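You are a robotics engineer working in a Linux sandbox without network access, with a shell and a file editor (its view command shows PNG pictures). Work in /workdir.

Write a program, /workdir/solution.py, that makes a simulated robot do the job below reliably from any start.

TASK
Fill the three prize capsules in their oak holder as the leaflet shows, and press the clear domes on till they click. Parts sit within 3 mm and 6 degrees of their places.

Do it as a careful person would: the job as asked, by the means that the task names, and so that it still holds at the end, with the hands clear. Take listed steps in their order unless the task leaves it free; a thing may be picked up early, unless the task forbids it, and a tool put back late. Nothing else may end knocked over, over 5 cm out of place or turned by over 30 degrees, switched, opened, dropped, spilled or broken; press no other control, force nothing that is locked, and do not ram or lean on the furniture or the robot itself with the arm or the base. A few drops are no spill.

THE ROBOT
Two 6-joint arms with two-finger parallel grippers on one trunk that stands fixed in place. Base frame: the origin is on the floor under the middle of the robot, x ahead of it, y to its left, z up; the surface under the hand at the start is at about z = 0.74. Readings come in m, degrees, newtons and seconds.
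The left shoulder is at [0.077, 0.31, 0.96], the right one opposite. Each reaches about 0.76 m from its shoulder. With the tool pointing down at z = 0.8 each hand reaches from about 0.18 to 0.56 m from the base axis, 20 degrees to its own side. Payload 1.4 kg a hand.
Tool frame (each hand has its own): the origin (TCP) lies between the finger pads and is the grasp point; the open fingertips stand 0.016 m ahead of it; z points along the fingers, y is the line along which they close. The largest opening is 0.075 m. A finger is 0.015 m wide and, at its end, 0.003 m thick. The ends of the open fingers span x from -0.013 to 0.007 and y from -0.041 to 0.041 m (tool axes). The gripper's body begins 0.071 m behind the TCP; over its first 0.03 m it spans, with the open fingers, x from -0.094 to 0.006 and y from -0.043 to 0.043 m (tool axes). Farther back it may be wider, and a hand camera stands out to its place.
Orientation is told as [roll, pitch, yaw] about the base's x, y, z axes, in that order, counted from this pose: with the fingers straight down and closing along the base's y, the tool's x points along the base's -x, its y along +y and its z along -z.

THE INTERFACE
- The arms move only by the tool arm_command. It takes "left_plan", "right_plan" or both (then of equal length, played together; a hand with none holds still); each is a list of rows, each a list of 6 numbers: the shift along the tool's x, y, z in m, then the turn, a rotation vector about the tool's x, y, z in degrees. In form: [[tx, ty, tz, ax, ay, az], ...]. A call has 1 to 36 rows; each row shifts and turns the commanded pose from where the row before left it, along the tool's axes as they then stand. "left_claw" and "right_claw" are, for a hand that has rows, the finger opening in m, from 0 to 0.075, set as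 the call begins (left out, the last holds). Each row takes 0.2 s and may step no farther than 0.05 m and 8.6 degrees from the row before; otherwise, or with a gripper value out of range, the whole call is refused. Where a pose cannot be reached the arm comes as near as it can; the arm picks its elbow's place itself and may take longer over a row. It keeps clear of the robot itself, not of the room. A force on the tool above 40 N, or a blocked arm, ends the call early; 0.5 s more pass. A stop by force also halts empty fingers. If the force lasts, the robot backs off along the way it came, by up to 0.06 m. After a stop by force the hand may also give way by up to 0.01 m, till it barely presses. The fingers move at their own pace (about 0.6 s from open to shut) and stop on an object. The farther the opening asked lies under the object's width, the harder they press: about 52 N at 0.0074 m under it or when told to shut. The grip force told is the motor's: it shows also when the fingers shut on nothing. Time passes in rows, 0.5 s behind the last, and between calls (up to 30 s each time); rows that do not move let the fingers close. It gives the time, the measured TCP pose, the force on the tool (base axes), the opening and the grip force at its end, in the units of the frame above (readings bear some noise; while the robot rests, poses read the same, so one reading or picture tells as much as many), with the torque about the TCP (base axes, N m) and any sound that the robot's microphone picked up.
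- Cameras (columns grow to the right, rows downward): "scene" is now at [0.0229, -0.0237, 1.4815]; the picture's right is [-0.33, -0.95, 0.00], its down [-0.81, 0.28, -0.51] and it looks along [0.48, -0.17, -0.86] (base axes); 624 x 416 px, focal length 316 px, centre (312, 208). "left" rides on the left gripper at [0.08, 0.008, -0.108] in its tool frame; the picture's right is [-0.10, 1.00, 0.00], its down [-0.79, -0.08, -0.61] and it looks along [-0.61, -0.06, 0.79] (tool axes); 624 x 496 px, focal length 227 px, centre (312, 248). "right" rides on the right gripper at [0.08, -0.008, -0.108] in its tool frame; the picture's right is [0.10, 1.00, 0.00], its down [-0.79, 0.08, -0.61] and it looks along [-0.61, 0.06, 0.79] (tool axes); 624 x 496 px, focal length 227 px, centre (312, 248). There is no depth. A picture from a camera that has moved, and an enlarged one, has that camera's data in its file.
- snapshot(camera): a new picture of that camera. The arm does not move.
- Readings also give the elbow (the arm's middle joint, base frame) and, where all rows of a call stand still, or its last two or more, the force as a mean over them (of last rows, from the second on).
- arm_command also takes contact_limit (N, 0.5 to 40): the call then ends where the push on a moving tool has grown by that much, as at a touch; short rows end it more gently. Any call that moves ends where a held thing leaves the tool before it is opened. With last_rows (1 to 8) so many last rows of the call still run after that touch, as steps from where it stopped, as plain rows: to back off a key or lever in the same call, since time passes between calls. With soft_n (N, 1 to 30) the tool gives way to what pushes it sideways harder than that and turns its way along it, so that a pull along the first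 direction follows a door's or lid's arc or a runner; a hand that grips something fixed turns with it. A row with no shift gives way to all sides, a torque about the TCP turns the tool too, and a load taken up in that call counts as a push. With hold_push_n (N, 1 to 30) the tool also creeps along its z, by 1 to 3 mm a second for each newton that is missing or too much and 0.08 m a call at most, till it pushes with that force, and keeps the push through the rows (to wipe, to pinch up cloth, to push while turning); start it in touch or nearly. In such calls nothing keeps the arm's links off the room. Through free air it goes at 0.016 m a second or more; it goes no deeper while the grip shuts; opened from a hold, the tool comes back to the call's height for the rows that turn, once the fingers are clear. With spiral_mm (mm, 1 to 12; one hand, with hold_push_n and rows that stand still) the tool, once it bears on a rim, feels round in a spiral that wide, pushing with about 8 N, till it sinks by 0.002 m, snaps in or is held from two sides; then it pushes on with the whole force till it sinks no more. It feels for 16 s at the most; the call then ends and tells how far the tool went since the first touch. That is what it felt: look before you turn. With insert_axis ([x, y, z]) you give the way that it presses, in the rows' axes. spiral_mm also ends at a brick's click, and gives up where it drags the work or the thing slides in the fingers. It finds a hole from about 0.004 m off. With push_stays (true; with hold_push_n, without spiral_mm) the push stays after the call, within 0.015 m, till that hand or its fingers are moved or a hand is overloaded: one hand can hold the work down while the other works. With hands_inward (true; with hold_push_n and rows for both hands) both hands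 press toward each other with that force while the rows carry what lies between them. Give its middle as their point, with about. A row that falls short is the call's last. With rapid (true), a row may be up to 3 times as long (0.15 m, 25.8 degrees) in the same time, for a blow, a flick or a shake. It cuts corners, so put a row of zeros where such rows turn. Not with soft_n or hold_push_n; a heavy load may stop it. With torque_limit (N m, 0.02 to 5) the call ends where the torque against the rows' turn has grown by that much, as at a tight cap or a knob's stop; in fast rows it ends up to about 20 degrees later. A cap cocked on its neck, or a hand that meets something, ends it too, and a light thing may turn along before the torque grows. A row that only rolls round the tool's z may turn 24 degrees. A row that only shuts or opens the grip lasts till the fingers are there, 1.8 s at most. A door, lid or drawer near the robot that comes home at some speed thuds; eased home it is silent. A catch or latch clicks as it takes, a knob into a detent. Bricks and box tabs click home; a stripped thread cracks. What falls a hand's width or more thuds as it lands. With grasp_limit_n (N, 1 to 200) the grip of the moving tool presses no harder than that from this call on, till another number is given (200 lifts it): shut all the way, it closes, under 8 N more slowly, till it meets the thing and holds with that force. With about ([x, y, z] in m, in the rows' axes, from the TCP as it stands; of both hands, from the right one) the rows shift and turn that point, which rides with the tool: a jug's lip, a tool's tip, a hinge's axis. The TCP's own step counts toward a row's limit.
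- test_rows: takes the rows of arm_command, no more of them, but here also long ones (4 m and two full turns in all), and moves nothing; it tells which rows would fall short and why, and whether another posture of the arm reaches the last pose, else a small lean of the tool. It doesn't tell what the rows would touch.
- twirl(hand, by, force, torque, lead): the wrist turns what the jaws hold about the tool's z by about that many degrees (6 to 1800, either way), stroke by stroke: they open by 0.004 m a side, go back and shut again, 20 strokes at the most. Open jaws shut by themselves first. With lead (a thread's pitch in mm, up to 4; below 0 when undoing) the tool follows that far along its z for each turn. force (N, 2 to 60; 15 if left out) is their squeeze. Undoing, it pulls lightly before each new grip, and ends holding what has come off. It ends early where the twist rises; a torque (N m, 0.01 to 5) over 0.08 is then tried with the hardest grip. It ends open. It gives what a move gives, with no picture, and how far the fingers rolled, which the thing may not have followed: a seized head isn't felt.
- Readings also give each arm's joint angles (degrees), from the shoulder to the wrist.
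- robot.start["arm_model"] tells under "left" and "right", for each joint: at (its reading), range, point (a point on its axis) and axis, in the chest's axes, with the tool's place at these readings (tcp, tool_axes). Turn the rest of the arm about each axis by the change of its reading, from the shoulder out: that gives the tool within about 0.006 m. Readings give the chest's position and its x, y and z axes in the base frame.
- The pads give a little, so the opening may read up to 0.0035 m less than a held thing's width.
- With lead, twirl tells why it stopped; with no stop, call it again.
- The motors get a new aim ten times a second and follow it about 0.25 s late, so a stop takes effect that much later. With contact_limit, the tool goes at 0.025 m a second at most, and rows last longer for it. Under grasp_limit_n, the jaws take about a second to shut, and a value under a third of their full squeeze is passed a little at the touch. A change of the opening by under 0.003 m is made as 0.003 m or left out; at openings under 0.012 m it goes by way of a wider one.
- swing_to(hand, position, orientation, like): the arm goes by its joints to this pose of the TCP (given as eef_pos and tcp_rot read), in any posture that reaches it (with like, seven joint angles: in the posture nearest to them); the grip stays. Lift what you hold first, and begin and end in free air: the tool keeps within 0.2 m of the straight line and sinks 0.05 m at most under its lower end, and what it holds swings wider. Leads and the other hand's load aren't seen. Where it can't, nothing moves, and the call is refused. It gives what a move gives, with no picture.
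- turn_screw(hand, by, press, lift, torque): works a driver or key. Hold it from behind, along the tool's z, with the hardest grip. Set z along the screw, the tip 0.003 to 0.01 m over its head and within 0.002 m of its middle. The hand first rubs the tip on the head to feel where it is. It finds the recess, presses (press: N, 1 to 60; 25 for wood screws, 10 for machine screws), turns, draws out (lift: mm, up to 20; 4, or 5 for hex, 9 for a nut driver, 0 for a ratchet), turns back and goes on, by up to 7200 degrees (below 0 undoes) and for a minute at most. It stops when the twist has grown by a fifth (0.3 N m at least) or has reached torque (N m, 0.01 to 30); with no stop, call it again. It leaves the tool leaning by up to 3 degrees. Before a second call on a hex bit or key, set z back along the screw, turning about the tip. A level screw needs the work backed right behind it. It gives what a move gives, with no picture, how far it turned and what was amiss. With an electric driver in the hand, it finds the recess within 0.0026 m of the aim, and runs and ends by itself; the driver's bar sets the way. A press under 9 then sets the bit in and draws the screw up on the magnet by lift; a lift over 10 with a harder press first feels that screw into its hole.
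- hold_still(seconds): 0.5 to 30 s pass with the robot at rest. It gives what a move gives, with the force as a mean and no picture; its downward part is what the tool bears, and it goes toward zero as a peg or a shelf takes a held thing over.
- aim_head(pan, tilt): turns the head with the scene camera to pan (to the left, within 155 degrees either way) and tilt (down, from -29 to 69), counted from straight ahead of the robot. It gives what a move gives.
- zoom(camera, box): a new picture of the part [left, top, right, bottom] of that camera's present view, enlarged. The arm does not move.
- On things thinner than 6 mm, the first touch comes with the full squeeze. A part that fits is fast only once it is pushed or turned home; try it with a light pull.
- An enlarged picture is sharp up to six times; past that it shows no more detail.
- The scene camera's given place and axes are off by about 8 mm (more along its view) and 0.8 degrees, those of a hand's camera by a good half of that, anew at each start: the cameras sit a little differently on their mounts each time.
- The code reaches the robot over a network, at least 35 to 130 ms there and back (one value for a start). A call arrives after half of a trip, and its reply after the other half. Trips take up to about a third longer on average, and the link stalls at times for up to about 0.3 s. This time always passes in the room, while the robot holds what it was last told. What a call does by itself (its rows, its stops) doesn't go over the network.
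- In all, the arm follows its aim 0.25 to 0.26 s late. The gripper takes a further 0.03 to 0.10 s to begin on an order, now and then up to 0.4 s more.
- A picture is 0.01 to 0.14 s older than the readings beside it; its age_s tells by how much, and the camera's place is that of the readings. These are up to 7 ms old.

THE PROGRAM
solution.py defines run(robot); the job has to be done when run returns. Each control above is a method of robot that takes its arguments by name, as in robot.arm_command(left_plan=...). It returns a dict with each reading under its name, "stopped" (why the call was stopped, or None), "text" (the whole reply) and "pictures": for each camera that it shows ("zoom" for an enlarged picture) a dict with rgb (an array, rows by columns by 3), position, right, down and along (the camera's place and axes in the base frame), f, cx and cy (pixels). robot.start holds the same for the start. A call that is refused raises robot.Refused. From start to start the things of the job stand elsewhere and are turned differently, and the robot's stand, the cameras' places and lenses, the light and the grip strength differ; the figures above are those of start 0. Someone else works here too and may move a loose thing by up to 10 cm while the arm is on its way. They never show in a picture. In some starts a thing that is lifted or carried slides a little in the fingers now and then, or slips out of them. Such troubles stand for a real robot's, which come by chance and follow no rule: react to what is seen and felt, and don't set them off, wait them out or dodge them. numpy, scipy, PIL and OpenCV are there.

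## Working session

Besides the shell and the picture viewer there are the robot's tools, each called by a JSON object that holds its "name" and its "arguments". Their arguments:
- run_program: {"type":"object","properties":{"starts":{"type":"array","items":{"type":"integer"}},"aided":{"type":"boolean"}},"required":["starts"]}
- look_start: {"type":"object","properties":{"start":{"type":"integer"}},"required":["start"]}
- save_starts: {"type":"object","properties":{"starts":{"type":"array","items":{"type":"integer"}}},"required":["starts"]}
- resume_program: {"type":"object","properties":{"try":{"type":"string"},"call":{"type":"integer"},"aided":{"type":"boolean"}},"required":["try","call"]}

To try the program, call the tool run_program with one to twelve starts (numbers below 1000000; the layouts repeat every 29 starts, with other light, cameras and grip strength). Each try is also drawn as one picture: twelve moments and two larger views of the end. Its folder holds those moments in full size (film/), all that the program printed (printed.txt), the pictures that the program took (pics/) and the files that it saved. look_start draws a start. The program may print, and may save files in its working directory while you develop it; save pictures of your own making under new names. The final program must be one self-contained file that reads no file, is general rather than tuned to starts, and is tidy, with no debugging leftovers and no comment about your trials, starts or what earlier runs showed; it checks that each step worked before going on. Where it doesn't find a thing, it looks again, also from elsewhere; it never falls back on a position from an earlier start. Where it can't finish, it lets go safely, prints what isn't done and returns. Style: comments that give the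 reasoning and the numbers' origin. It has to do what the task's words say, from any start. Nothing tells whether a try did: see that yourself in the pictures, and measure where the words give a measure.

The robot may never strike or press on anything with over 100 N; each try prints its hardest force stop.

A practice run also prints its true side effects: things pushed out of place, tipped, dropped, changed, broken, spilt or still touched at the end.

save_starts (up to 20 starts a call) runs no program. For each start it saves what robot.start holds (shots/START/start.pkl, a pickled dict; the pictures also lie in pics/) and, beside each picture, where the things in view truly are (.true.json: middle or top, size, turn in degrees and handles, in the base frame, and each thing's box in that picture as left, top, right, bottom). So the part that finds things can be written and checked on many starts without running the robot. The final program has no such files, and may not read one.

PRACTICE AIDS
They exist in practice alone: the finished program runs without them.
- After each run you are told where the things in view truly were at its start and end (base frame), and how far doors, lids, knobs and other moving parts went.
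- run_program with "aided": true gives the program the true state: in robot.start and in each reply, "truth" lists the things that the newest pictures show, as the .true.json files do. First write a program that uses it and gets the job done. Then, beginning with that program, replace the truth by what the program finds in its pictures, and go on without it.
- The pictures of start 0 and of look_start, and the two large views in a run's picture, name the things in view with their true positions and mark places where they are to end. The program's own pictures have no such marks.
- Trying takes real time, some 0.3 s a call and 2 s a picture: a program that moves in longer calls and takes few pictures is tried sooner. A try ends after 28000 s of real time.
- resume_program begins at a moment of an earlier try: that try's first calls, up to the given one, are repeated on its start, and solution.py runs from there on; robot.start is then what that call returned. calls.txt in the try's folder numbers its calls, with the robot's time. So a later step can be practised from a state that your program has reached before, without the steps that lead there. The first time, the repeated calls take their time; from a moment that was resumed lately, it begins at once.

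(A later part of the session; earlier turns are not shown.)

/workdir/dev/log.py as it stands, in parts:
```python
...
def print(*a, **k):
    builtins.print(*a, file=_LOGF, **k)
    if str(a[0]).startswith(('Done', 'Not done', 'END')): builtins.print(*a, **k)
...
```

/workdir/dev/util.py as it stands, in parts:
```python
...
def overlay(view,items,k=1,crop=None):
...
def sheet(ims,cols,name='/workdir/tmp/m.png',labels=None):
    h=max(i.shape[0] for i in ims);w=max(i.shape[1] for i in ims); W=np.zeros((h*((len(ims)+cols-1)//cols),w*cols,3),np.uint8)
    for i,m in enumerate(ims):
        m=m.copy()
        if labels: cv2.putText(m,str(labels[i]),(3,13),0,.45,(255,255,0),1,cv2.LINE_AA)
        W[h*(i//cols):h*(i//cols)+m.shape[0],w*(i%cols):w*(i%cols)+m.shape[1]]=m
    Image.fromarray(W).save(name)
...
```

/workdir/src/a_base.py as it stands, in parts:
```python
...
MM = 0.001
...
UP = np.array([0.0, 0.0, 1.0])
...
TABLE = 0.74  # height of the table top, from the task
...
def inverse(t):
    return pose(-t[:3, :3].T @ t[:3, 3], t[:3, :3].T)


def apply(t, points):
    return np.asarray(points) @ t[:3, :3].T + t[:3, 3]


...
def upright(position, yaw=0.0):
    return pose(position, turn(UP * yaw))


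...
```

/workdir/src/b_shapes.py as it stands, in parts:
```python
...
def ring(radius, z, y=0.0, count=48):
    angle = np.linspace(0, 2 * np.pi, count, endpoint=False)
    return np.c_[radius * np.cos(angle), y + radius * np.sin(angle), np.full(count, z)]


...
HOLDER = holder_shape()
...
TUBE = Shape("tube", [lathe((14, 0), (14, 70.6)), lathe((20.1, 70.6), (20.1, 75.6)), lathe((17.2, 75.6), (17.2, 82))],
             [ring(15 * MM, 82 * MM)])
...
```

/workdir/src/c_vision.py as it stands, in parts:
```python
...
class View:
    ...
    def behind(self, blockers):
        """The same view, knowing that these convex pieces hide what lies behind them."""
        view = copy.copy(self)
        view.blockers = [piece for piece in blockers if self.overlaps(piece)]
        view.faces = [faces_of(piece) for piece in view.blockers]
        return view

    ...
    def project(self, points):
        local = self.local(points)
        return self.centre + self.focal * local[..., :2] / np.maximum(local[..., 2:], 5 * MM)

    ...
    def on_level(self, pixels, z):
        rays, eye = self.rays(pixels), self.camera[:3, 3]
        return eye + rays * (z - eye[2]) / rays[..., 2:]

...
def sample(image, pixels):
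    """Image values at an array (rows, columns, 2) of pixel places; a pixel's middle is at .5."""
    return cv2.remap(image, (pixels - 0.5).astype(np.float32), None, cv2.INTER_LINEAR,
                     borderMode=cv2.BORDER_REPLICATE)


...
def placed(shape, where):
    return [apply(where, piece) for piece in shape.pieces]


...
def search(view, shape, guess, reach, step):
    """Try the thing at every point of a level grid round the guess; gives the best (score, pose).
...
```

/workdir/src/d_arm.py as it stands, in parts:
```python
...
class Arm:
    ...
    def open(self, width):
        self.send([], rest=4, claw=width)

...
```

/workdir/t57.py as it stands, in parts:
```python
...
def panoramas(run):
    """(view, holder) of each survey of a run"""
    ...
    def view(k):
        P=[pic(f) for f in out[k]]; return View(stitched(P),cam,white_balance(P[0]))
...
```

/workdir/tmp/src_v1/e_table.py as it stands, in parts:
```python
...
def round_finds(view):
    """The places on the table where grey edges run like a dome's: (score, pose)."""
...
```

```bash
cd /workdir && ls . dev tmp runs | head -200; cat t54.py t57.py t52.py; cat dev/util.py dev/p.sh dev/c.sh
```

```text
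.:
dev
mont.py
pics
runs
shots
solution.py
src
start0
t1.py
t10.py
t11.py
t12.py
t13.py
t14.py
t15.py
t16.py
t17.py
t18.py
t19.py
t2.py
t20.py
t21.py
t22.py
t23.py
t24.py
t25.py
t26.py
t27.py
t28.py
t29.py
t3.py
t30.py
t31.py
t32.py
t33.py
t34.py
t35.py
t36.py
t37.py
t38.py
t39.py
t4.py
t40.py
t41.py
t42.py
t43.py
t44.py
t45.py
t46.py
t47.py
t48.py
t49.py
t5.py
t50.py
t51.py
t52.py
t53.py
t54.py
t55.py
t56.py
t57.py
t6.py
t7.py
t8.py
t9.py
tab.py
tmp

dev:
build.sh
c.sh
ex1.py
ex10.py
ex11.py
ex12.py
ex2.py
ex3.py
ex4.py
ex5.py
ex6.py
ex7.py
ex8.py
ex9.py
exc.py
kin.py
log.py
mv.py
p.sh
see.py
show.py
util.py
vis0.py

runs:
002_start1
004_start0
005_start0
006_start0
007_start28
008_start29
008_start30
008_start31
008_start32
008_start33
008_start34
008_start35
008_start36
008_start37
008_start38
008_start39
008_start40
009_start0
009_start1
009_start2
010_start0
010_start1
011_start0
012_start0
013_start0
014_start0
014_start1
015_start0
016_start0
017_start0
018_start0
019_start0
020_start1
020_start10
020_start4
020_start5
021_start1
022_start1
023_start2
024_start2
025_start3
026_start0
026_start1
026_start2
026_start3
026_start4
026_start5
027_start0
028_start20
029_start19
029_start2
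029_start4
029_start9
030_start10
030_start17
030_start23
030_start8
030_start9
031_start8
032_start8
033_start8
034_start9
035_start9
036_start9
037_start9

tmp:
D_left.pkl
D_right.pkl
charmfits.pkl
charmx.pkl
fits.pkl
flower.png
flower.txt
heart.png
incup.pkl
inhand.pkl
leaf.png
loops.pkl
m.png
m1.png
roundfits.pkl
scenecal.pkl
scenetrue.pkl
src_old
src_v1
star.png
star.txt
exec(open('t53.py').read().split("if __name__")[0])
def variant(name,h,e,sh):
    v,_,f=entry(e); v.camera=h['camera']; v=v.behind([] if 'free' in name else h['blockers'])
    mid=h['guesses'][len(h['guesses'])//2]
    p=float(name.split('p')[-1])
    sigma=np.r_[np.array([3,1,3])*MM,np.array([1,p,4])*DEG]
    best=None
    for pitch in (0,-10,10):
        g=[nudged(x,[0,0,0,0,pitch*DEG,0]) for x in variants(mid,(-6,-3,0,3,6),(-8,0,8))]
        f=hunt(v,sh,g,sigma,6*MM,1*MM)
        if best is None or f.support>best.support+.06: best=f
        if best.support>.9: break
    return v,best
for name in sys.argv[1:]:
  R={};ims=[];lab=[]
  for run,i,h,e,c in D:
    sh=eval(e['shape'])
    if sh.name=='dome': continue
    v,f=variant(name,h,e,sh); r,t,t2=err(dict(e,camera=h['camera']),c,sh,f.where)
    R.setdefault(sh.name,[]).append(np.r_[r,t2-t,f.support])
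    if abs(r[0])>2 or abs(t2-t)>3 or f.support<.85: print(run,i,sh.name,r.round(1),t,'%.1f %.2f'%(t2,f.support)); ims.append(overlay(v,[(sh,f.where)],1.2,(f.where[:3,3]+UP*.006,380))); lab.append(run+' %d'%i)
  print(name)
  for k,r in R.items(): print('  ',k,len(r),np.mean(r,0),np.std(r,0))
  if ims: sheet(ims[:12],4,labels=lab)
exec(open('dev/util.py').read())
def pic(f):
    j=json.load(open(f[:-4]+'.json')); return dict(j,rgb=np.array(Image.open(f).convert('RGB')))
def panoramas(run):
    """(view, holder) of each survey of a run"""
    L=load_log(run); e=[x for x in L if x['shape']=='HOLDER'][0]; found=e['fit'][0]
    holder=upright([*found[:2,3],TABLE],yaw_of(found)); cam=holder@inverse(found)@e['camera']
    fs=sorted(glob.glob(f'runs/{run}/pics/*zoom.json'),key=lambda f:int(f.split('/')[-1].split('_')[0])); J=[json.load(open(f)) for f in fs]; out=[]
    for a,b,fa,fb in zip(J,J[1:],fs,fs[1:]):
        if a['position'][2]>1.3 and b['position'][2]>1.3 and abs(a['f']-b['f'])<5 and a['cx']>550 and b['cx']<70 and abs(a['cy']-b['cy'])<3:
            out.append((fa[:-5]+'.png',fb[:-5]+'.png'))
    def view(k):
        P=[pic(f) for f in out[k]]; return View(stitched(P),cam,white_balance(P[0]))
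    return view,len(out),holder
if __name__=='__main__':
    view,n,h=panoramas('030_start8'); v=view(0); ims=[]
    for score,where in round_finds(v.behind(placed(HOLDER,h))):
        foot = v.on_level(v.project(where[:3, 3] + UP * 12 * MM), TABLE + 76 * MM) - UP * 76 * MM
        ts,tube=search(v,TUBE,upright(foot),8*MM,1*MM); print('%.2f %.2f'%(score,ts),where[:2,3],tube[:2,3])
        if where[1,3]>.3 and where[0,3]<.7: ims+= [overlay(v,[],4,(tube[:3,3]+UP*.04,380)),overlay(v,[(TUBE,tube)],4,(tube[:3,3]+UP*.04,380))]
    view,n,h=panoramas('030_start23'); print(n); v=view(7); p=np.array([.542,.139,.746])
    ims+=[overlay(v,[],4,(p,380))]
    print([(round(s,2),w[:3,3]) for s,w in coloured_finds(v.behind(placed(HOLDER,h)),CHARMS['flower'],h)])
    lk=v.likeness(CHARMS['flower']); c=v.project(p); ims.append(cv2.resize(np.dstack([cv2.getRectSubPix(np.uint8(lk*255),(95,95),tuple(map(float,c)))]*3),None,fx=4,fy=4,interpolation=0))
    sheet(ims,4)
exec(open('dev/util.py').read())
# in-hand dataset: (held entry, line_up entry, cup entry)
D=[]
for run in sorted(glob.glob('runs/02[69]_*')+glob.glob('runs/030_*')+glob.glob('runs/03[4-9]_*')+glob.glob('runs/0[4-9][0-9]_*')):
    try: L=load_log(run[5:])
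    except Exception: continue
    for i,e in enumerate(L):
        if e['who'].endswith('line_up/in_hand') and e['truth']:
            held=[x for x in L[:i] if x['who'].endswith('held/in_hand')][-1]
            D.append((run[5:],i,held,e,L[i+1]))
pickle.dump(D,open('tmp/inhand.pkl','wb')); print(len(D))
import sys,glob,pickle,json,time
from PIL import Image
for _f in sorted(glob.glob('/workdir/src/[a-z]_*.py')): exec(compile(open(_f).read(),_f,'exec'))
np.set_printoptions(linewidth=200,suppress=True,precision=2)
def overlay(view,items,k=1,crop=None):
    im=cv2.resize(np.clip(255*(view.rgb/255)**.75,0,255).astype(np.uint8),None,fx=k,fy=k,interpolation=cv2.INTER_CUBIC)
    for it in items:
        shape,where=it[:2]; pts=visible_edges(view.behind(it[2]) if len(it)>2 and len(it[2]) else view,shape,where,count=70)[0]
        P=apply(where,pts)
        if hasattr(shape,'loop'): P=np.vstack([P,apply(where,shape.loop+ring(2*MM,0,0,8))])
        for u in view.project(P): cv2.circle(im,(int((u[0]*k-.5)*16),int((u[1]*k-.5)*16)),14,(0,255,255) if len(it)<4 else it[3],-1,cv2.LINE_AA,4)
    if crop is not None:
        c=view.project(crop[0])*k; im=cv2.getRectSubPix(im,(crop[1],crop[1]),(float(c[0]),float(c[1])))
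    return im
def sheet(ims,cols,name='/workdir/tmp/m.png',labels=None):
    h=max(i.shape[0] for i in ims);w=max(i.shape[1] for i in ims); W=np.zeros((h*((len(ims)+cols-1)//cols),w*cols,3),np.uint8)
    for i,m in enumerate(ims):
        m=m.copy()
        if labels: cv2.putText(m,str(labels[i]),(3,13),0,.45,(255,255,0),1,cv2.LINE_AA)
        W[h*(i//cols):h*(i//cols)+m.shape[0],w*(i%cols):w*(i%cols)+m.shape[1]]=m
    Image.fromarray(W).save(name)
def grey_gains(rgb):
    m=np.median(rgb.reshape(-1,3),0); return m.mean()/m
from scipy.spatial import cKDTree
U=np.array([MM]*3+[DEG]*3)
def refine(build,x,sx,obs,rounds=5,reach=2.5,verbose=True):
    """obs: list of [view,pose,blockers,prior pose,sigma]; joint shape fit, poses marginalised"""
    x=np.array(x,float);x0=x.copy();sx=np.array(sx,float)
    for it in range(rounds):
        sh=build(x); Hs=np.diag(sx**-2.);g=(x0-x)/sx**2; sup=[];rms=[]
        alts=[build(x+.05*np.eye(len(x))[i]*np.minimum(sx,1)) for i in range(len(x))]
        for o in obs:
            v,w,bl,pr,sg=o; v=v.behind(bl); f=fit(v,sh,pr,sg,.0008,start=w); o[1]=w=f.where; sup.append(f.support)
            pts,n,_,_=visible_edges(v,sh,w); W=apply(w,pts); u=v.project(W); rc=max(reach,.0005*v.scale(w[:3,3]))
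            off,sl=slopes(v.tone,u,n,rc); m,stv=peaks(off,np.linalg.norm(sl,axis=2),rc)
            wt=(stv>.12)/(1+(m/(.3*rc))**2)**2/(.5*rc)**2; rms.append(np.sqrt((wt*m*m).sum()/wt.sum()))
            Jp=np.array([((v.project(apply(nudged(w,1e-5*e),pts))-u)*n).sum(1)/1e-5 for e in np.eye(6)]).T
            def dist(s2):
                p2,n2,_=edges_of(v,s2,w,900); u2=v.project(apply(w,p2)); d,i=cKDTree(np.c_[u2,3*n2]).query(np.c_[u,3*n]); return np.clip(((u2[i]-u)*n2[i]).sum(1),-1.5,1.5)*(d<2)
            d0=dist(sh); Jx=np.array([(dist(a)-d0)/(.05*min(sx[i],1)) for i,a in enumerate(alts)]).T
            A=Jp.T@(Jp*wt[:,None])+np.diag(sg**-2.); B=Jp.T@(Jx*wt[:,None]); b=Jp.T@(wt*m)+gap(w,pr)/sg**2
            Hs+=Jx.T@(Jx*wt[:,None])-B.T@np.linalg.solve(A,B); g+=Jx.T@(wt*m)-B.T@np.linalg.solve(A,b)
        x=x+np.linalg.solve(Hs,g)
        if verbose: print(it,x,'sup',np.mean(sup).round(3),'rms',np.mean(rms).round(3))
    print('sd',np.sqrt(np.diag(np.linalg.inv(Hs))), 'sups',np.round(sup,2))
    return x

def plot(series,title='',w=300,h=220):
    im=np.full((h,w,3),255,np.uint8); X=np.concatenate([s[0] for s in series]);Y=np.concatenate([s[1] for s in series])
    x0,x1,y0,y1=X.min(),X.max()+1e-9,Y.min(),Y.max()+1e-9
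    cols=[(0,0,200),(200,0,0),(0,140,0),(0,0,0),(200,120,0)]
    for s,c in zip(series,cols):
        P=np.c_[10+(np.array(s[0])-x0)/(x1-x0)*(w-20),h-20-(np.array(s[1])-y0)/(y1-y0)*(h-45)]
        if len(s)<3: cv2.polylines(im,[np.int32(P*16)],False,c,1,cv2.LINE_AA,4)
        for p in P: cv2.circle(im,(int(p[0]),int(p[1])),2,c,-1)
    cv2.putText(im,f'{title}',(3,12),0,.4,(0,0,0),1,cv2.LINE_AA); cv2.putText(im,f'x {x0:.2f}..{x1:.2f} y {y0:.2f}..{y1:.2f}',(3,h-4),0,.4,(0,0,0),1,cv2.LINE_AA)
    return im

def load_log(run):
    return pickle.load(open(f'/workdir/runs/{run}/log.pkl','rb'))
def entry(e):
    pic=dict(e['pic']); pic['rgb']=cv2.imdecode(pic['rgb'],1)
    v=View(pic,e['camera'],e['gains']).behind(e['blockers'])
    return v,(eval(e['shape']) if e['shape']!='fingertips' else None),Fit(*e['fit'])
#!/bin/bash
# compact log: p.sh run [from-pattern] 
sed -n "/${2:-fit_cup}/,/${3:-ZZZZ}/p" /workdir/runs/$1/log.txt | grep -v "settle -> True\|survey ->\|close -> \|g/in_place/sight" | sed -E 's/\] [a-z_<>]+\/([a-z_<>]+\/[a-z_]+)/] \1/; s/ +/ /g; s/\(call ([0-9]+), t [0-9]+, cpu [0-9]+\)/#\1/' | cut -c1-150
#!/bin/bash
for r in "$@"; do echo == $r; grep -E "charm_in|^slide|^turn_cup|^carry (star|heart|flower)|Trying|RUB" /workdir/runs/$r/log.txt | sed -E 's/ +/ /g; s/\(call.*//; s/ cup \[0[^]]*\] y.*//; s/TRUTH \[[^]]*\]/T/; s/charm_in //; s/rel cup//' | cut -c1-110; done
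```

```bash
cd /workdir && cat dev/ex12.py; cat t53.py; tail -30 runs/037_start9/log.txt | cut -c1-200
```

```text
def run(robot):
    np.set_printoptions(linewidth=200, suppress=True, precision=1)
    robot.start['pictures'] = dict(robot.start.get('pictures') or {}, left=robot.snapshot(camera='left')['pictures']['left'])
    arm = Arm(robot, 'left')
    def st():
        r = robot.zoom(camera='left', box=[212, 130, 412, 289]); out = {}
        for t in r['truth']:
            if abs(t['centre'][0] - .46) < .012 and abs(t['centre'][1] - .02) < .012: out[t['name'].split()[1]] = '%d,%d,%d' % (round(t['centre'][0] * 1000 - 460), round(t['centre'][1] * 1000 - 20), t['yaw'] + 90)
        return out.get('heart')
    T0 = arm.tool
    for mode in (1, 4, 40, 'steps'):
        out = [st()]
        for k in range(5):
            arm.line(T0 @ pose([0, (3.5 if k % 2 else -3.5) * MM, 0])); arm.settle(T0 @ pose([0, (3.5 if k % 2 else -3.5) * MM, 0]), .5 * MM)
            t = arm.reply['t']
            if mode == 'steps':
                for w in (53, 50, 47, 44): arm.open(w * MM)
            elif mode < 40:
                arm.close(mode)
            out.append('| s ' + st())
            arm.close(40); out.append('c ' + st())
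            arm.open(0.058); out.append('o ' + st())
        print(mode, ' '.join(out))
exec(open('dev/util.py').read())
D=pickle.load(open('tmp/inhand.pkl','rb'))
def truth_rel(e,c,sh):
    cup=c['fit'][0]; T=e['truth']; nm=sh.name
    part=max([t for t in T if nm in t['name'] and t['centre'][2]>0.775],key=lambda t:t['centre'][2]); 
    cu=min([t for t in T if 'capsule cup' in t['name']],key=lambda t:np.linalg.norm(np.subtract(t['centre'][:2],part['centre'][:2])))
    off=np.zeros(3)
    if nm=='star': a=(part['yaw']+90)*DEG; off=1.15*MM*np.array([np.cos(a),np.sin(a),0])
    return np.array(part['centre'])-off-UP*sh.height/2-(np.array(cu['centre'])-UP*.014), part['tilt']
def err(e,c,sh,where):
    frame=c['camera']@inverse(e['camera'])
    est=(frame@where)[:3,3]-c['fit'][0][:3,3]; tr,tilt=truth_rel(e,c,sh)
    return frame[:3,:3].T@(est-tr)/MM, tilt, tilt_of(frame@where)/DEG
if __name__=='__main__':
  R={}
  for run,i,h,e,c in D:
    v,sh,f=entry(e); r,t,t2=err(e,c,sh,f.where)
    first=gap(h['guesses'][len(h['guesses'])//2],h['fit'][0])/U
    R.setdefault(sh.name,[]).append(r)
    if sh.name!='dome': print(run,i,sh.name,'err',r.round(1),'tilt',t,'%.1f'%t2,'first',first.round(1),'sup %.2f'%f.support)
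  for k,r in R.items(): print(k,len(r),np.mean(r,0),np.std(r,0))tail: cannot open 'runs/037_start9/log.txt' for reading: No such file or directory
```

```bash
cd /workdir && cat dev/ex11.py | head -60; grep -E "Trying|!!|^carry|settle -> False" runs/030_start8/log.txt | cut -c1-200 | head -40
```

```text
def run(robot):
    r = robot.start
    def show(r): print(r['left_eef_pos'], r['left_tcp_rot'], r['left_force'], r['left_wrist_torque'], r['left_joint angles'], r.get('stopped'))
    show(r)
    T = tool_pose(r, 'left')
    step = T[:3, :3].T @ np.array([-0.014, 0.008, 0.016])
    print(robot.test_rows(left_plan=[[*map(float, step), 0, 0, 0]] * 8)['text'])
    r = robot.arm_command(left_plan=[[*map(float, step), 0, 0, 0]] * 8); show(r)
    r = robot.hold_still(seconds=1); show(r)
    print(T[:3, 3] + 8 * np.array([-0.014, 0.008, 0.016]))
carry pink cup at [424.7  34.4 740. ] put_cup left cost 0.7 lean 20 goal [512.2  35.4] yaw 6  (call 57, t 97, cpu 32)
carry green cup at [369.6 165.4 740. ] put_cup left cost 0.9 lean 20 goal [511.8 -39.6] yaw -13  (call 84, t 156, cpu 39)
carry blue cup at [575.3 198.  740. ] put_cup left cost 1.4 lean 28 goal [ 511.5 -114.6] yaw -31  (call 113, t 210, cpu 48)
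carry star at [ 446.5 -217.8  740. ] put_charm right cost 1.5 lean 28 goal [512.2  35.4] yaw 9  (call 146, t 270, cpu 59)
carry heart at [638.  -14.5 740. ] put_charm left cost 3.1 lean 36 goal [511.8 -39.6] yaw 3  (call 205, t 375, cpu 69)
   !! call 212 arm_command stopped in row 5 (left hand): the force on the tool passed its limit at 40 N (the readings are from after the stop); the commanded pose is now the measured one ['stopped in 
Trying again: the left arm was stopped: stopped in row 5 (left hand): the force on the tool passed its limit at 40 N (the readings are from after the stop); the commanded pose is now the measured one
   !! call 213 arm_command stopped in row 8 (left hand): the arm was blocked; the commanded pose is now the measured one ['stopped in row 8 (left hand): the arm was blocked; the commanded pose is now 
Trying again: the left arm was stopped: stopped in row 8 (left hand): the arm was blocked; the commanded pose is now the measured one
carry heart at [638.  -14.6 740. ] put_charm left cost 3.1 lean 36 goal [511.8 -39.6] yaw 3  (call 219, t 406, cpu 73)
   !! call 225 arm_command stopped in row 3 (left hand): the force on the tool passed its limit at 40 N (the readings are from after the stop); the commanded pose is now the measured one ['stopped in 
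Trying again: the left arm was stopped: stopped in row 3 (left hand): the force on the tool passed its limit at 40 N (the readings are from after the stop); the commanded pose is now the measured one
   !! call 226 arm_command stopped in row 8 (left hand): the arm was blocked; the commanded pose is now the measured one ['stopped in row 8 (left hand): the arm was blocked; the commanded pose is now 
Trying again: the left arm was stopped: stopped in row 8 (left hand): the arm was blocked; the commanded pose is now the measured one
carry heart at [637.9 -14.5 740. ] put_charm left cost 3.2 lean 36 goal [511.8 -39.6] yaw 3  (call 232, t 435, cpu 76)
   !! call 238 arm_command stopped in row 4 (left hand): the arm was blocked (hand on something outside); the commanded pose is now the measured one ['stopped in row 4 (left hand): the arm was blocked
Trying again: the left arm was stopped: stopped in row 4 (left hand): the arm was blocked (hand on something outside); the commanded pose is now the measured one
   !! call 239 arm_command stopped in row 8 (left hand): the arm was blocked; the commanded pose is now the measured one ['stopped in row 8 (left hand): the arm was blocked; the commanded pose is now 
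Trying again: the left arm was stopped: stopped in row 8 (left hand): the arm was blocked; the commanded pose is now the measured one
carry heart at [638.3 -14.3 740. ] put_charm left cost 3.2 lean 36 goal [511.8 -39.6] yaw 3  (call 245, t 464, cpu 80)
   !! call 252 arm_command stopped in row 3 (left hand): the force on the tool passed its limit at 40 N (the readings are from after the stop); the commanded pose is now the measured one ['stopped in 
Trying again: the left arm was stopped: stopped in row 3 (left hand): the force on the tool passed its limit at 40 N (the readings are from after the stop); the commanded pose is now the measured one
   !! call 253 arm_command stopped in row 8 (left hand): the arm was blocked; the commanded pose is now the measured one ['stopped in row 8 (left hand): the arm was blocked; the commanded pose is now 
Trying again: the left arm was stopped: stopped in row 8 (left hand): the arm was blocked; the commanded pose is now the measured one
carry heart at [638.1 -14.4 740. ] put_charm left cost 3.1 lean 36 goal [511.8 -39.6] yaw 3  (call 259, t 494, cpu 85)
   !! call 269 arm_command stopped in row 1 (left hand): the arm was blocked; the commanded pose is now the measured one ['stopped in row 1 (left hand): the arm was blocked; the commanded pose is now 
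Trying again: the left arm was stopped: stopped in row 1 (left hand): the arm was blocked; the commanded pose is now the measured one
```

```bash
cd /workdir && grep -n -A12 "^carry heart" runs/030_start8/log.txt | head -30 | cut -c1-220; sed -n 206,214p runs/030_start8/calls.txt | cut -c1-400; cat runs/032_start8/printed.txt | head -50 | cut -c1-200; cat dev/ex10.py
```

```text
128:carry heart at [638.  -14.5 740. ] put_charm left cost 3.1 lean 36 goal [511.8 -39.6] yaw 3  (call 205, t 375, cpu 69)
129-   [56] reach_for/hover/sight heart sup 0.89 vis 1.00 off [ 4.1 -3.9 -1.  -0.1  0.1 -1.7] at [642.1 -18.5 739. ] yaw -0.9
130-   !! call 212 arm_command stopped in row 5 (left hand): the force on the tool passed its limit at 40 N (the readings are from after the stop); the commanded pose is now the measured one ['stopped in row 5 (left hand
131-Trying again: the left arm was stopped: stopped in row 5 (left hand): the force on the tool passed its limit at 40 N (the readings are from after the stop); the commanded pose is now the measured one
132-   !! call 213 arm_command stopped in row 8 (left hand): the arm was blocked; the commanded pose is now the measured one ['stopped in row 8 (left hand): the arm was blocked; the commanded pose is now the measured one
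133-Trying again: the left arm was stopped: stopped in row 8 (left hand): the arm was blocked; the commanded pose is now the measured one
134-   [57] g/in_place/sight green cup sup 0.91 vis 1.00 off [-0.2 -0.6 -0.   0.2  0.8 -0. ] at [511.7 -40.2 751. ] yaw -0.3
135-   in_place -> True TRUTH [0.51, -0.031, 0.765] yaw 186 tilt 0 cup TRUTH [0.51, -0.031, 0.765] yaw 186 tilt 0
136-   filled -> False
137-   survey -> heart(638,-14) flower(525,133) dome(624,-404) dome(454,-278) dome(428,-98)
138-   [58] find/g/close_up heart sup 0.77 vis 1.00 off [  -0.1   -0.2   -0.     0.     0.  -178.3] at [638.  -14.6 740. ] yaw 1.7
139-   loop [-0.]
140-   close_up -> yaw 1.7 TRUTH [0.636, -0.005, 0.746] yaw 0 tilt 0
141:carry heart at [638.  -14.6 740. ] put_charm left cost 3.1 lean 36 goal [511.8 -39.6] yaw 3  (call 219, t 406, cpu 73)
142-   [59] reach_for/hover/sight heart sup 0.89 vis 1.00 off [ 6.1 -4.  -0.3  0.1  0.2 -3.1] at [644.1 -18.6 739.6] yaw -1.5
143-   !! call 225 arm_command stopped in row 3 (left hand): the force on the tool passed its limit at 40 N (the readings are from after the stop); the commanded pose is now the measured one ['stopped in row 3 (left hand
144-Trying again: the left arm was stopped: stopped in row 3 (left hand): the force on the tool passed its limit at 40 N (the readings are from after the stop); the commanded pose is now the measured one
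145-   !! call 226 arm_command stopped in row 8 (left hand): the arm was blocked; the commanded pose is now the measured one ['stopped in row 8 (left hand): the arm was blocked; the commanded pose is now the measured one
146-Trying again: the left arm was stopped: stopped in row 8 (left hand): the arm was blocked; the commanded pose is now the measured one
147-   [60] g/in_place/sight green cup sup 0.90 vis 1.00 off [-0.1 -0.6 -0.   0.2  0.7 -0. ] at [511.7 -40.2 751. ] yaw -0.3
148-   in_place -> True TRUTH [0.51, -0.031, 0.765] yaw 186 tilt 0 cup TRUTH [0.51, -0.031, 0.765] yaw 186 tilt 0
149-   filled -> False
150-   survey -> heart(638,-14) flower(525,133) dome(623,-404) dome(454,-278) dome(428,-98)
151-   [61] find/g/close_up heart sup 0.78 vis 1.00 off [  -0.1   -0.1   -0.     0.    -0.  -179.9] at [637.9 -14.5 740. ] yaw 0.1
152-   loop [0.]
153-   close_up -> yaw 0.1 TRUTH [0.636, -0.005, 0.746] yaw 0 tilt 0
154:carry heart at [637.9 -14.5 740. ] put_charm left cost 3.2 lean 36 goal [511.8 -39.6] yaw 3  (call 232, t 435, cpu 76)
155-   [62] reach_for/hover/sight heart sup 0.87 vis 1.00 off [ 6.  -4.2 -0.8  0.   0.1 -1. ] at [643.9 -18.7 739.2] yaw -0.9
156-   !! call 238 arm_command stopped in row 4 (left hand): the arm was blocked (hand on something outside); the commanded pose is now the measured one ['stopped in row 4 (left hand): the arm was blocked (hand on someth
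157-Trying again: the left arm was stopped: stopped in row 4 (left hand): the arm was blocked (hand on something outside); the commanded pose is now the measured one
206 387.1 s arm_command
207 389.3 s arm_command
208 390.3 s hold_still
209 390.4 s zoom
210 392.8 s arm_command
211 394.4 s arm_command
212 395.9 s arm_command
213 398.6 s arm_command
214 406.2 s arm_command
every row is in reach
[0.633, -0.0141, 0.7746] [0.0, -40.9, -39.7] [-0.72, 0.65, 0.29] [0.0, 0.01, -0.02] [27.3, 80.2, 0.0, 28.0, 31.6, 81.9, -9.5] None
[0.6357, -0.0156, 0.776] [0.3, -41.7, -40.0] [-0.55, 0.15, 0.01] [0.0, -0.03, 0.04] [27.3, 80.2, 0.0, 28.0, 30.7, 81.8, -9.5] None
[0.6347, -0.0144, 0.771] [0.2, -41.5, -39.9] [-6.58, 3.58, 1.91] [0.03, -0.03, 0.03] [27.2, 80.0, 0.0, 29.4, 29.7, 81.8, -9.6] None
[0.6343, -0.014, 0.7703] [0.2, -41.5, -39.9] [-11.64, 5.85, 4.09] [0.06, -0.04, 0.02] [27.2, 79.6, 0.0, 30.4, 29.1, 81.8, -9.6] None
[0.6337, -0.014, 0.7695] [0.2, -41.5, -39.9] [-15.72, 8.19, 7.03] [0.09, -0.04, 0.03] [27.2, 79.4, 0.0, 31.0, 28.7, 81.8, -9.6] None
[0.6344, -0.0137, 0.7681] [0.4, -41.8, -39.9] [-32.81, 16.65, 15.04] [0.0, 0.01, -0.01] [27.2, 79.0, 0.0, 32.3, 27.5, 81.9, -9.6] stopped in row 3 (left hand): the force on the tool passed its limit a
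t: 402.6
left_eef_pos: [0.6344, -0.0137, 0.7681]
left_tcp_rot: [0.4, -41.8, -39.9]
left_force: [3.3, -1.9, 0.6]
left_mean force: [-32.81, 16.65, 15.04]
left_wrist_torque: [0.0, 0.01, -0.01]
left_grip_width: 0.0351
left_finger_force: 0.1
left_joint angles: [27.2, 79.0, 0.0, 32.3, 27.5, 81.9, -9.6]
left_elbow: [0.308, 0.1719, 1.01]
right_eef_pos: [0.232, -0.499, 1.0076]
right_tcp_rot: [2.6, 5.0, 2.1]
right_force: [-0.1, 0.0, -0.4]
right_mean force: [0.35, -0.49, 0.28]
right_wrist_torque: [0.03, 0.02, 0.02]
right_grip_width: 0.0248
right_finger_force: 0.0
right_joint angles: [-41.5, 9.6, 0.0, 89.0, 86.8, 91.6, -43.5]
right_elbow: [0.1081, -0.3419, 1.2201]
left joints allow a turn about the tool's z of: [110.0, -130.0]
chest position: [-0.0002, 0.0001, 0.96]
chest axes: [[1.0, 0.0, 0.0], [0.0, 1.0, 0.0], [0.0, 0.0, 1.0]]
head pan, tilt: [0.0, 58.1]
stops so far: 1, the hardest at 40 N
stopped in row 3 (left hand): the force on the tool passed its limit at 40 N (the readings are from after the stop); the commanded pose is now the measured one
[0.6381, -0.0151, 0.7915] [0.7, -43.1, -40.2] [2.65, -1.46, 0.22] [0.03, 0.01, -0.01] [27.2, 77.1, 0.0, 31.6, 28.9, 81.9, -9.6] None
[0.638, -0.0151, 0.7982] [0.8, -43.3, -40.3] [1.52, -0.8, -0.38] [0.03, 0.02, -0.01] [27.2, 76.1, 0.0, 32.1, 29.1, 81.9, -9.6] None
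[0.6387, -0.0155, 0.8128] [0.9, -43.6, -40.3] [-1.26, 0.98, 0.1] [-0.01, 0.01, -0.03] [27.2, 75.0, 0.0, 31.2, 30.8, 81.9, -9.6] None
[0.6365, -0.0141, 0.8207] [0.8, -43.3, -40.2] [-0.54, 0.09, -0.35] [0.0, 0.03, 0.01] [27.2, 74.0, 0.0, 31.1, 32.2, 81.9, -9.6] None
[0.6361, -0.0137, 0.8287] [0.8, -43.3, -40.2] [0.1, 0.28, -0.01] [0.01, -0.01, 0.02] [27.1, 73.5, 0.0, 30.3, 33.5, 81.9, -9.6] None
[0.6354, -0.0133, 0.8379] [0.8, -43.2, -40.2] [1.93, -1.11, -0.21] [0.0, 0.01, 0.0] [27.2, 73.2, 0.0, 28.9, 35.3, 81.9, -9.6] None
[0.6349, -0.0135, 0.8522] [0.9, -43.6, -40.3] [-2.5, 1.18, -0.48] [0.01, -0.05, -0.02] [27.2, 72.0, 0.0, 28.2, 36.9, 81.9, -9.6] None
[0.6219, -0.0068, 0.8402] [-0.3, -39.8, -39.6] [-8.09, 4.05, -1.69] [0.01, 0.04, -0.02] [27.2, 71.6, 0.0, 29.7, 39.6, 81.9, -9.6] None

def _run(robot):
    job = Job(robot); job.face_holder()
    for arm in job.arms: job.calibrate(arm)
    job.park(); L, R = job.arms; out = []
    for heading, lean, hr in ((0, 40, 80), (-50, 40, 70)):
        L.sweep(pose([.46, .17, .86], hand_axes(heading * DEG, lean * DEG)), claw=.057)
        R.sweep(pose([.36, -.10, .84], hand_axes(hr * DEG, 55 * DEG)), claw=.075); R.rest(); L.rest()
        pts = apply(L.tool, np.array([[x, y, z] for x in (-100, 120) for y in (-50, 50) for z in (20, -150)]) * MM)
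        for v in (R.look(pts), job.head.look(pts)): out.append((v.picture, v.camera, L.tool))
    pickle.dump(out, open('cam.pkl', 'wb')); job.park()
```

```bash
cd /workdir && cp -r src tmp/src_v2 && python - <<'E'
import re,glob,numpy as np
F=[]
for f in glob.glob('runs/0[23]*/log.txt'):
    for l in open(f):
        m=re.search(r'settle -> (\w+) n (\d+) miss \[(.*?)\] F \[(.*?)\]',l)
        if m: F.append((m[1]=='True',int(m[2]),*map(float,m[4].split(','))))
F=np.array(F); ok=F[F[:,0]==1]
print(len(ok),np.percentile(ok[:,4],[50,90,99,100]),np.percentile(np.linalg.norm(ok[:,2:],axis=1),[50,90,99,100]),np.percentile(ok[:,1],[50,90,99,100]))
print(F[F[:,0]==0][:20])
E
cat > t58.py <<'E'
exec(open('t57.py').read().split("if __name__")[0])
rows=[]
for run in sorted(glob.glob('runs/02[69]_*')+glob.glob('runs/030_*')):
    try: view,n,h=panoramas(run[5:])
    except Exception as e: print(run,e); continue
    for k in (0,n//2):
        v=view(k); hv=v.behind(placed(HOLDER,h)); out=[]
        for score,where in round_finds(hv):
            foot = v.on_level(v.project(where[:3, 3] + UP * 12 * MM), TABLE + 76 * MM) - UP * 76 * MM
            ts,tube=search(hv,TUBE,upright(foot),8*MM,1*MM)
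            real=np.linalg.norm((inverse(h)@tube)[:2,3]-[.045,.375])<.015
            if score>.45 or real: out.append('%s%.2f/%.2f'%('T' if real else '',score,ts))
        print(run[5:],k,' '.join(out))
E
python t58.py
```

```text
1011 [0.1  0.9  3.39 9.2 ] [0.94339811 1.63401346 4.10925465 9.47839649] [ 1.   3.   7.9 14. ]
[[ 0.   3.  -2.2  0.7  3.1]
 [ 0.   3.  -1.1  1.5  1.3]
 [ 0.   4.  -2.   0.9  2.8]
 [ 0.   3.  -1.3  0.4 -0.1]
 [ 0.   4.  -3.   0.8  4. ]
 [ 0.   4.   0.1 -0.4  0.2]
 [ 0.   5.  -0.6  0.6  0.7]
 [ 0.   6.  -1.4  0.3  0.3]
 [ 0.   6.  -0.2  0.7  0.8]
 [ 0.   3.  -1.1 -1.1  1.6]
 [ 0.   4.  -1.1 -2.3  3.3]
 [ 0.   4.  -2.2 -0.7  4.2]
 [ 0.   4.  -2.  -2.   4.2]
 [ 0.   3.  -2.4  2.2 10.2]
 [ 0.   4.  -1.2 -0.5  1.4]
 [ 0.   4.  -0.3  0.3  0.9]
 [ 0.   7.  -1.5  1.9 -0.1]]
026_start0 0 0.79/0.48 0.74/0.43 T0.74/0.80 0.66/0.55 0.56/0.01 0.56/-0.01 0.54/0.01 0.49/-0.02 0.47/-0.08
026_start0 7 0.79/0.48 T0.75/0.80 0.73/0.41 0.66/0.55 0.56/0.02 0.55/-0.04 0.55/-0.01 0.50/-0.01 0.48/0.29 0.47/-0.07 0.46/-0.10
026_start1 0 0.79/0.47 0.77/0.46 0.77/0.54 T0.65/0.71 0.59/0.07 0.54/0.07 0.46/0.04
026_start1 7 0.81/0.46 0.80/0.46 0.78/0.54 T0.67/0.70 0.59/0.09 0.52/0.10
026_start2 0 0.80/0.54 0.71/0.56 T0.70/0.81 0.67/0.56 0.53/0.09 0.51/0.30 0.46/0.18 0.46/-0.10 0.46/-0.09
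026_start2 4 0.80/0.53 0.70/0.56 T0.70/0.83 0.68/0.56 0.53/0.08 0.49/0.31 0.47/-0.09 0.46/-0.10 0.46/0.18
026_start3 0 0.86/0.50 T0.83/0.75 0.79/0.59 0.75/0.47 0.53/0.24 0.47/0.19 0.47/0.30
026_start3 7 0.86/0.51 T0.84/0.76 0.79/0.59 0.75/0.47 0.51/0.25 0.48/0.31 0.47/0.19
026_start4 0 0.80/0.53 0.78/0.62 0.72/0.50 T0.66/0.84 0.60/0.19 0.55/0.21 0.54/0.12 0.50/0.37
026_start4 7 0.80/0.52 0.77/0.61 0.70/0.51 T0.67/0.84 0.59/0.20 0.55/0.21 0.52/0.38
026_start5 0 0.80/0.75 0.78/0.46 T0.74/0.70 0.74/0.50 0.67/-0.01 0.65/-0.07 0.61/-0.02 0.54/0.03 0.51/0.03 0.50/-0.07 0.49/0.29 0.48/-0.07 0.48/0.04 0.47/0.22 0.46/-0.10
026_start5 7 0.79/0.47 T0.76/0.69 0.74/0.50 0.73/0.50 0.66/-0.03 0.62/-0.07 0.61/-0.06 0.53/0.02 0.51/0.23 0.50/-0.05 0.50/0.06 0.47/0.05 0.47/-0.02 0.46/-0.08
029_start19 0 0.77/0.45 T0.76/0.73 0.73/0.45 0.62/0.57 0.48/0.22 0.47/0.09
029_start19 8 0.77/0.45 T0.76/0.74 0.73/0.45 0.62/0.57 0.48/0.23 0.47/0.08
029_start2 0 0.80/0.54 0.71/0.56 T0.70/0.81 0.67/0.56 0.53/0.09 0.51/0.30 0.46/0.18 0.46/-0.10 0.46/-0.09
029_start2 8 0.79/0.54 0.70/0.57 T0.70/0.83 0.68/0.57 0.53/0.09 0.49/0.32 0.47/-0.08 0.46/-0.09 0.45/0.18
029_start4 0 0.79/0.51 0.79/0.61 0.72/0.49 T0.66/0.82 0.60/0.19 0.54/0.21 0.54/0.16 0.50/0.37
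029_start4 8 0.79/0.51 0.78/0.61 0.71/0.50 T0.67/0.82 0.59/0.20 0.55/0.21 0.52/0.35
029_start9 0 0.88/0.49 T0.82/0.86 0.82/0.54 0.69/0.45 0.50/0.06 0.47/-0.04 0.47/-0.12
029_start9 9 0.88/0.50 T0.83/0.87 0.81/0.53 0.68/0.45 0.51/0.06 0.46/-0.05 0.46/-0.08 0.45/0.12
030_start10 0 0.76/0.40 0.75/0.50 T0.74/0.75 0.68/0.50 0.63/0.13 0.62/-0.02 0.55/0.06 0.51/0.23 0.49/-0.08 0.48/0.32 0.48/-0.02 0.47/0.01 0.46/-0.15 0.46/-0.04
030_start10 7 0.76/0.40 0.75/0.50 T0.74/0.75 0.70/0.50 0.62/0.03 0.62/0.04 0.55/0.02 0.50/0.20 0.50/-0.08 0.48/0.33 0.48/-0.01 0.47/0.03 0.46/-0.16
030_start17 0 0.78/0.46 0.78/0.55 0.72/0.53 T0.69/0.73 0.52/0.24 0.47/0.26 0.46/0.02
030_start17 4 0.80/0.45 0.79/0.55 0.71/0.54 T0.69/0.72 0.54/0.22 0.46/0.03
030_start23 0 0.93/0.44 0.87/0.47 0.85/0.49 T0.75/0.90 0.74/-0.01 0.73/-0.04 0.55/0.05 0.50/0.04 0.49/0.01 0.47/-0.10 0.46/0.38 0.46/-0.19 0.46/-0.12 0.45/0.07
030_start23 6 0.93/0.44 0.86/0.48 0.86/0.48 T0.75/0.90 0.72/-0.01 0.72/-0.05 0.55/0.05 0.49/0.03 0.48/0.06 0.47/-0.11 0.46/-0.11 0.46/-0.19 0.46/0.39 0.45/-0.05 0.45/0.07
030_start8 0 0.90/0.45 T0.82/0.67 0.80/0.47 0.80/0.51 0.60/-0.00 0.52/0.05 0.52/0.01 0.49/0.01 0.49/-0.01 0.47/0.12 0.47/0.23 0.47/0.04 0.47/0.27 0.46/0.06
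030_start8 6 0.90/0.44 0.80/0.51 0.79/0.49 0.61/-0.04 0.53/0.04 0.53/0.07 0.49/-0.08 0.49/0.08 0.49/-0.09 0.47/-0.03 0.46/0.01 0.45/-0.03 0.45/0.22
030_start9 0 0.89/0.49 T0.83/0.88 0.82/0.54 0.70/0.46 0.50/0.07 0.49/0.05
030_start9 8 0.89/0.50 T0.83/0.88 0.81/0.54 0.70/0.47 0.49/0.07 0.49/0.05 0.45/-0.04
```

```bash
cd /workdir && cat > t59.py <<'E'
exec(open('t57.py').read().split("if __name__")[0])
ims=[];lab=[];D=[]
for run in sorted(glob.glob('runs/026_*')+glob.glob('runs/029_start[19]*')+glob.glob('runs/030_*')):
    view,n,h=panoramas(run[5:])
    v=view(0); hv=v.behind(placed(HOLDER,h)); out=[]
    for score,where in round_finds(hv):
        foot = v.on_level(v.project(where[:3, 3] + UP * 12 * MM), TABLE + 76 * MM) - UP * 76 * MM
        ts,tube=search(hv,TUBE,upright(foot),8*MM,1*MM)
        real=np.linalg.norm((inverse(h)@tube)[:2,3]-[.045,.375])<.015
        if real or (ts>.53 and score>.6): out.append((not real,score,ts,where,tube))
    for fake,score,ts,where,tube in sorted(out,key=lambda o:o[0])[:2]:
        ims.append(overlay(v,[],2,(tube[:3,3]+UP*.05,190))); lab.append('%s %s %.2f %.2f'%(run[14:],'d' if fake else 'T',score,ts))
sheet(ims,7,labels=lab)
E
python t59.py
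```

```text
(no output)
```

View /workdir/tmp/m.png

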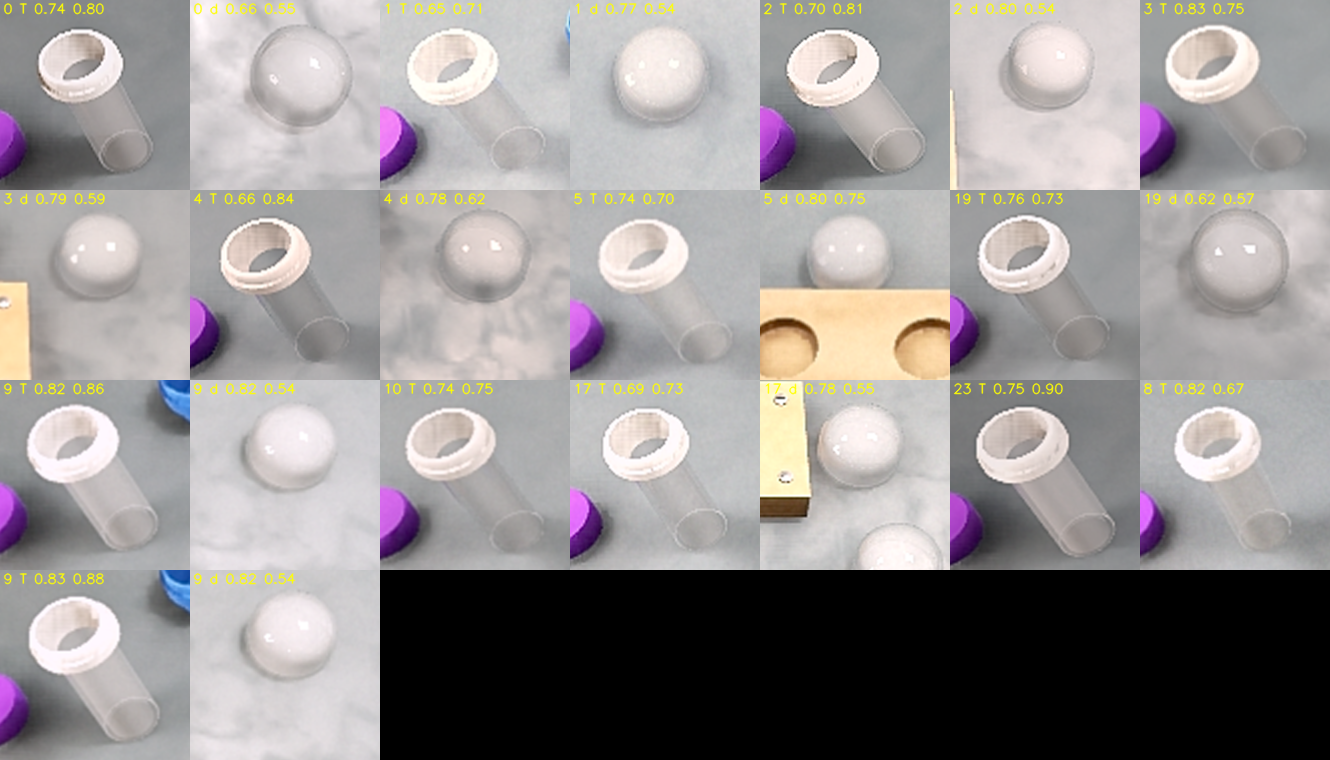

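```bash
cd /workdir && cat > t60.py <<'E'
exec(open('t57.py').read().split("if __name__")[0])
T=[];Dm=[]
for run in sorted(glob.glob('runs/02[69]_*')+glob.glob('runs/030_*')+glob.glob('runs/020_*')):
    try: view,n,h=panoramas(run[5:])
    except Exception: continue
    for k in {0,n//2} if n else ():
        v=view(k); hv=v.behind(placed(HOLDER,h)); out=[]
        for score,where in round_finds(hv):
            foot = v.on_level(v.project(where[:3, 3] + UP * 12 * MM), TABLE + 76 * MM) - UP * 76 * MM
            ts,tube=search(hv,TUBE,upright(foot),8*MM,1*MM)
            real=np.linalg.norm((inverse(h)@tube)[:2,3]-[.045,.375])<.015
            rim,mid=(sample(v.tone, v.project(apply(where, ring(r*MM, 13*MM)))[None]).mean() for r in (17,4))
            rim2,mid2=(sample(v.tone, v.project(apply(tube, ring(r*MM, z*MM)))[None]).mean() for r,z in ((16,82),(4,76)))
            if real: T.append((score,ts,rim/mid,rim2/mid2))
            elif score>.5 and ts>.35: Dm.append((score,ts,rim/mid,rim2/mid2))
for X in (T,Dm): print(len(X)); print(np.percentile(X,[0,5,50,95,100],axis=0))
E
python t60.py
```

```text
37
[[0.65 0.67 1.06 1.03]
 [0.65 0.69 1.06 1.04]
 [0.74 0.76 1.1  1.16]
 [0.83 0.88 1.14 1.25]
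 [0.84 0.9  1.16 1.26]]
119
[[0.5  0.35 0.9  0.92]
 [0.62 0.4  0.9  0.92]
 [0.77 0.5  0.93 0.94]
 [0.88 0.61 0.97 0.97]
 [0.93 0.76 1.04 1.05]]
```

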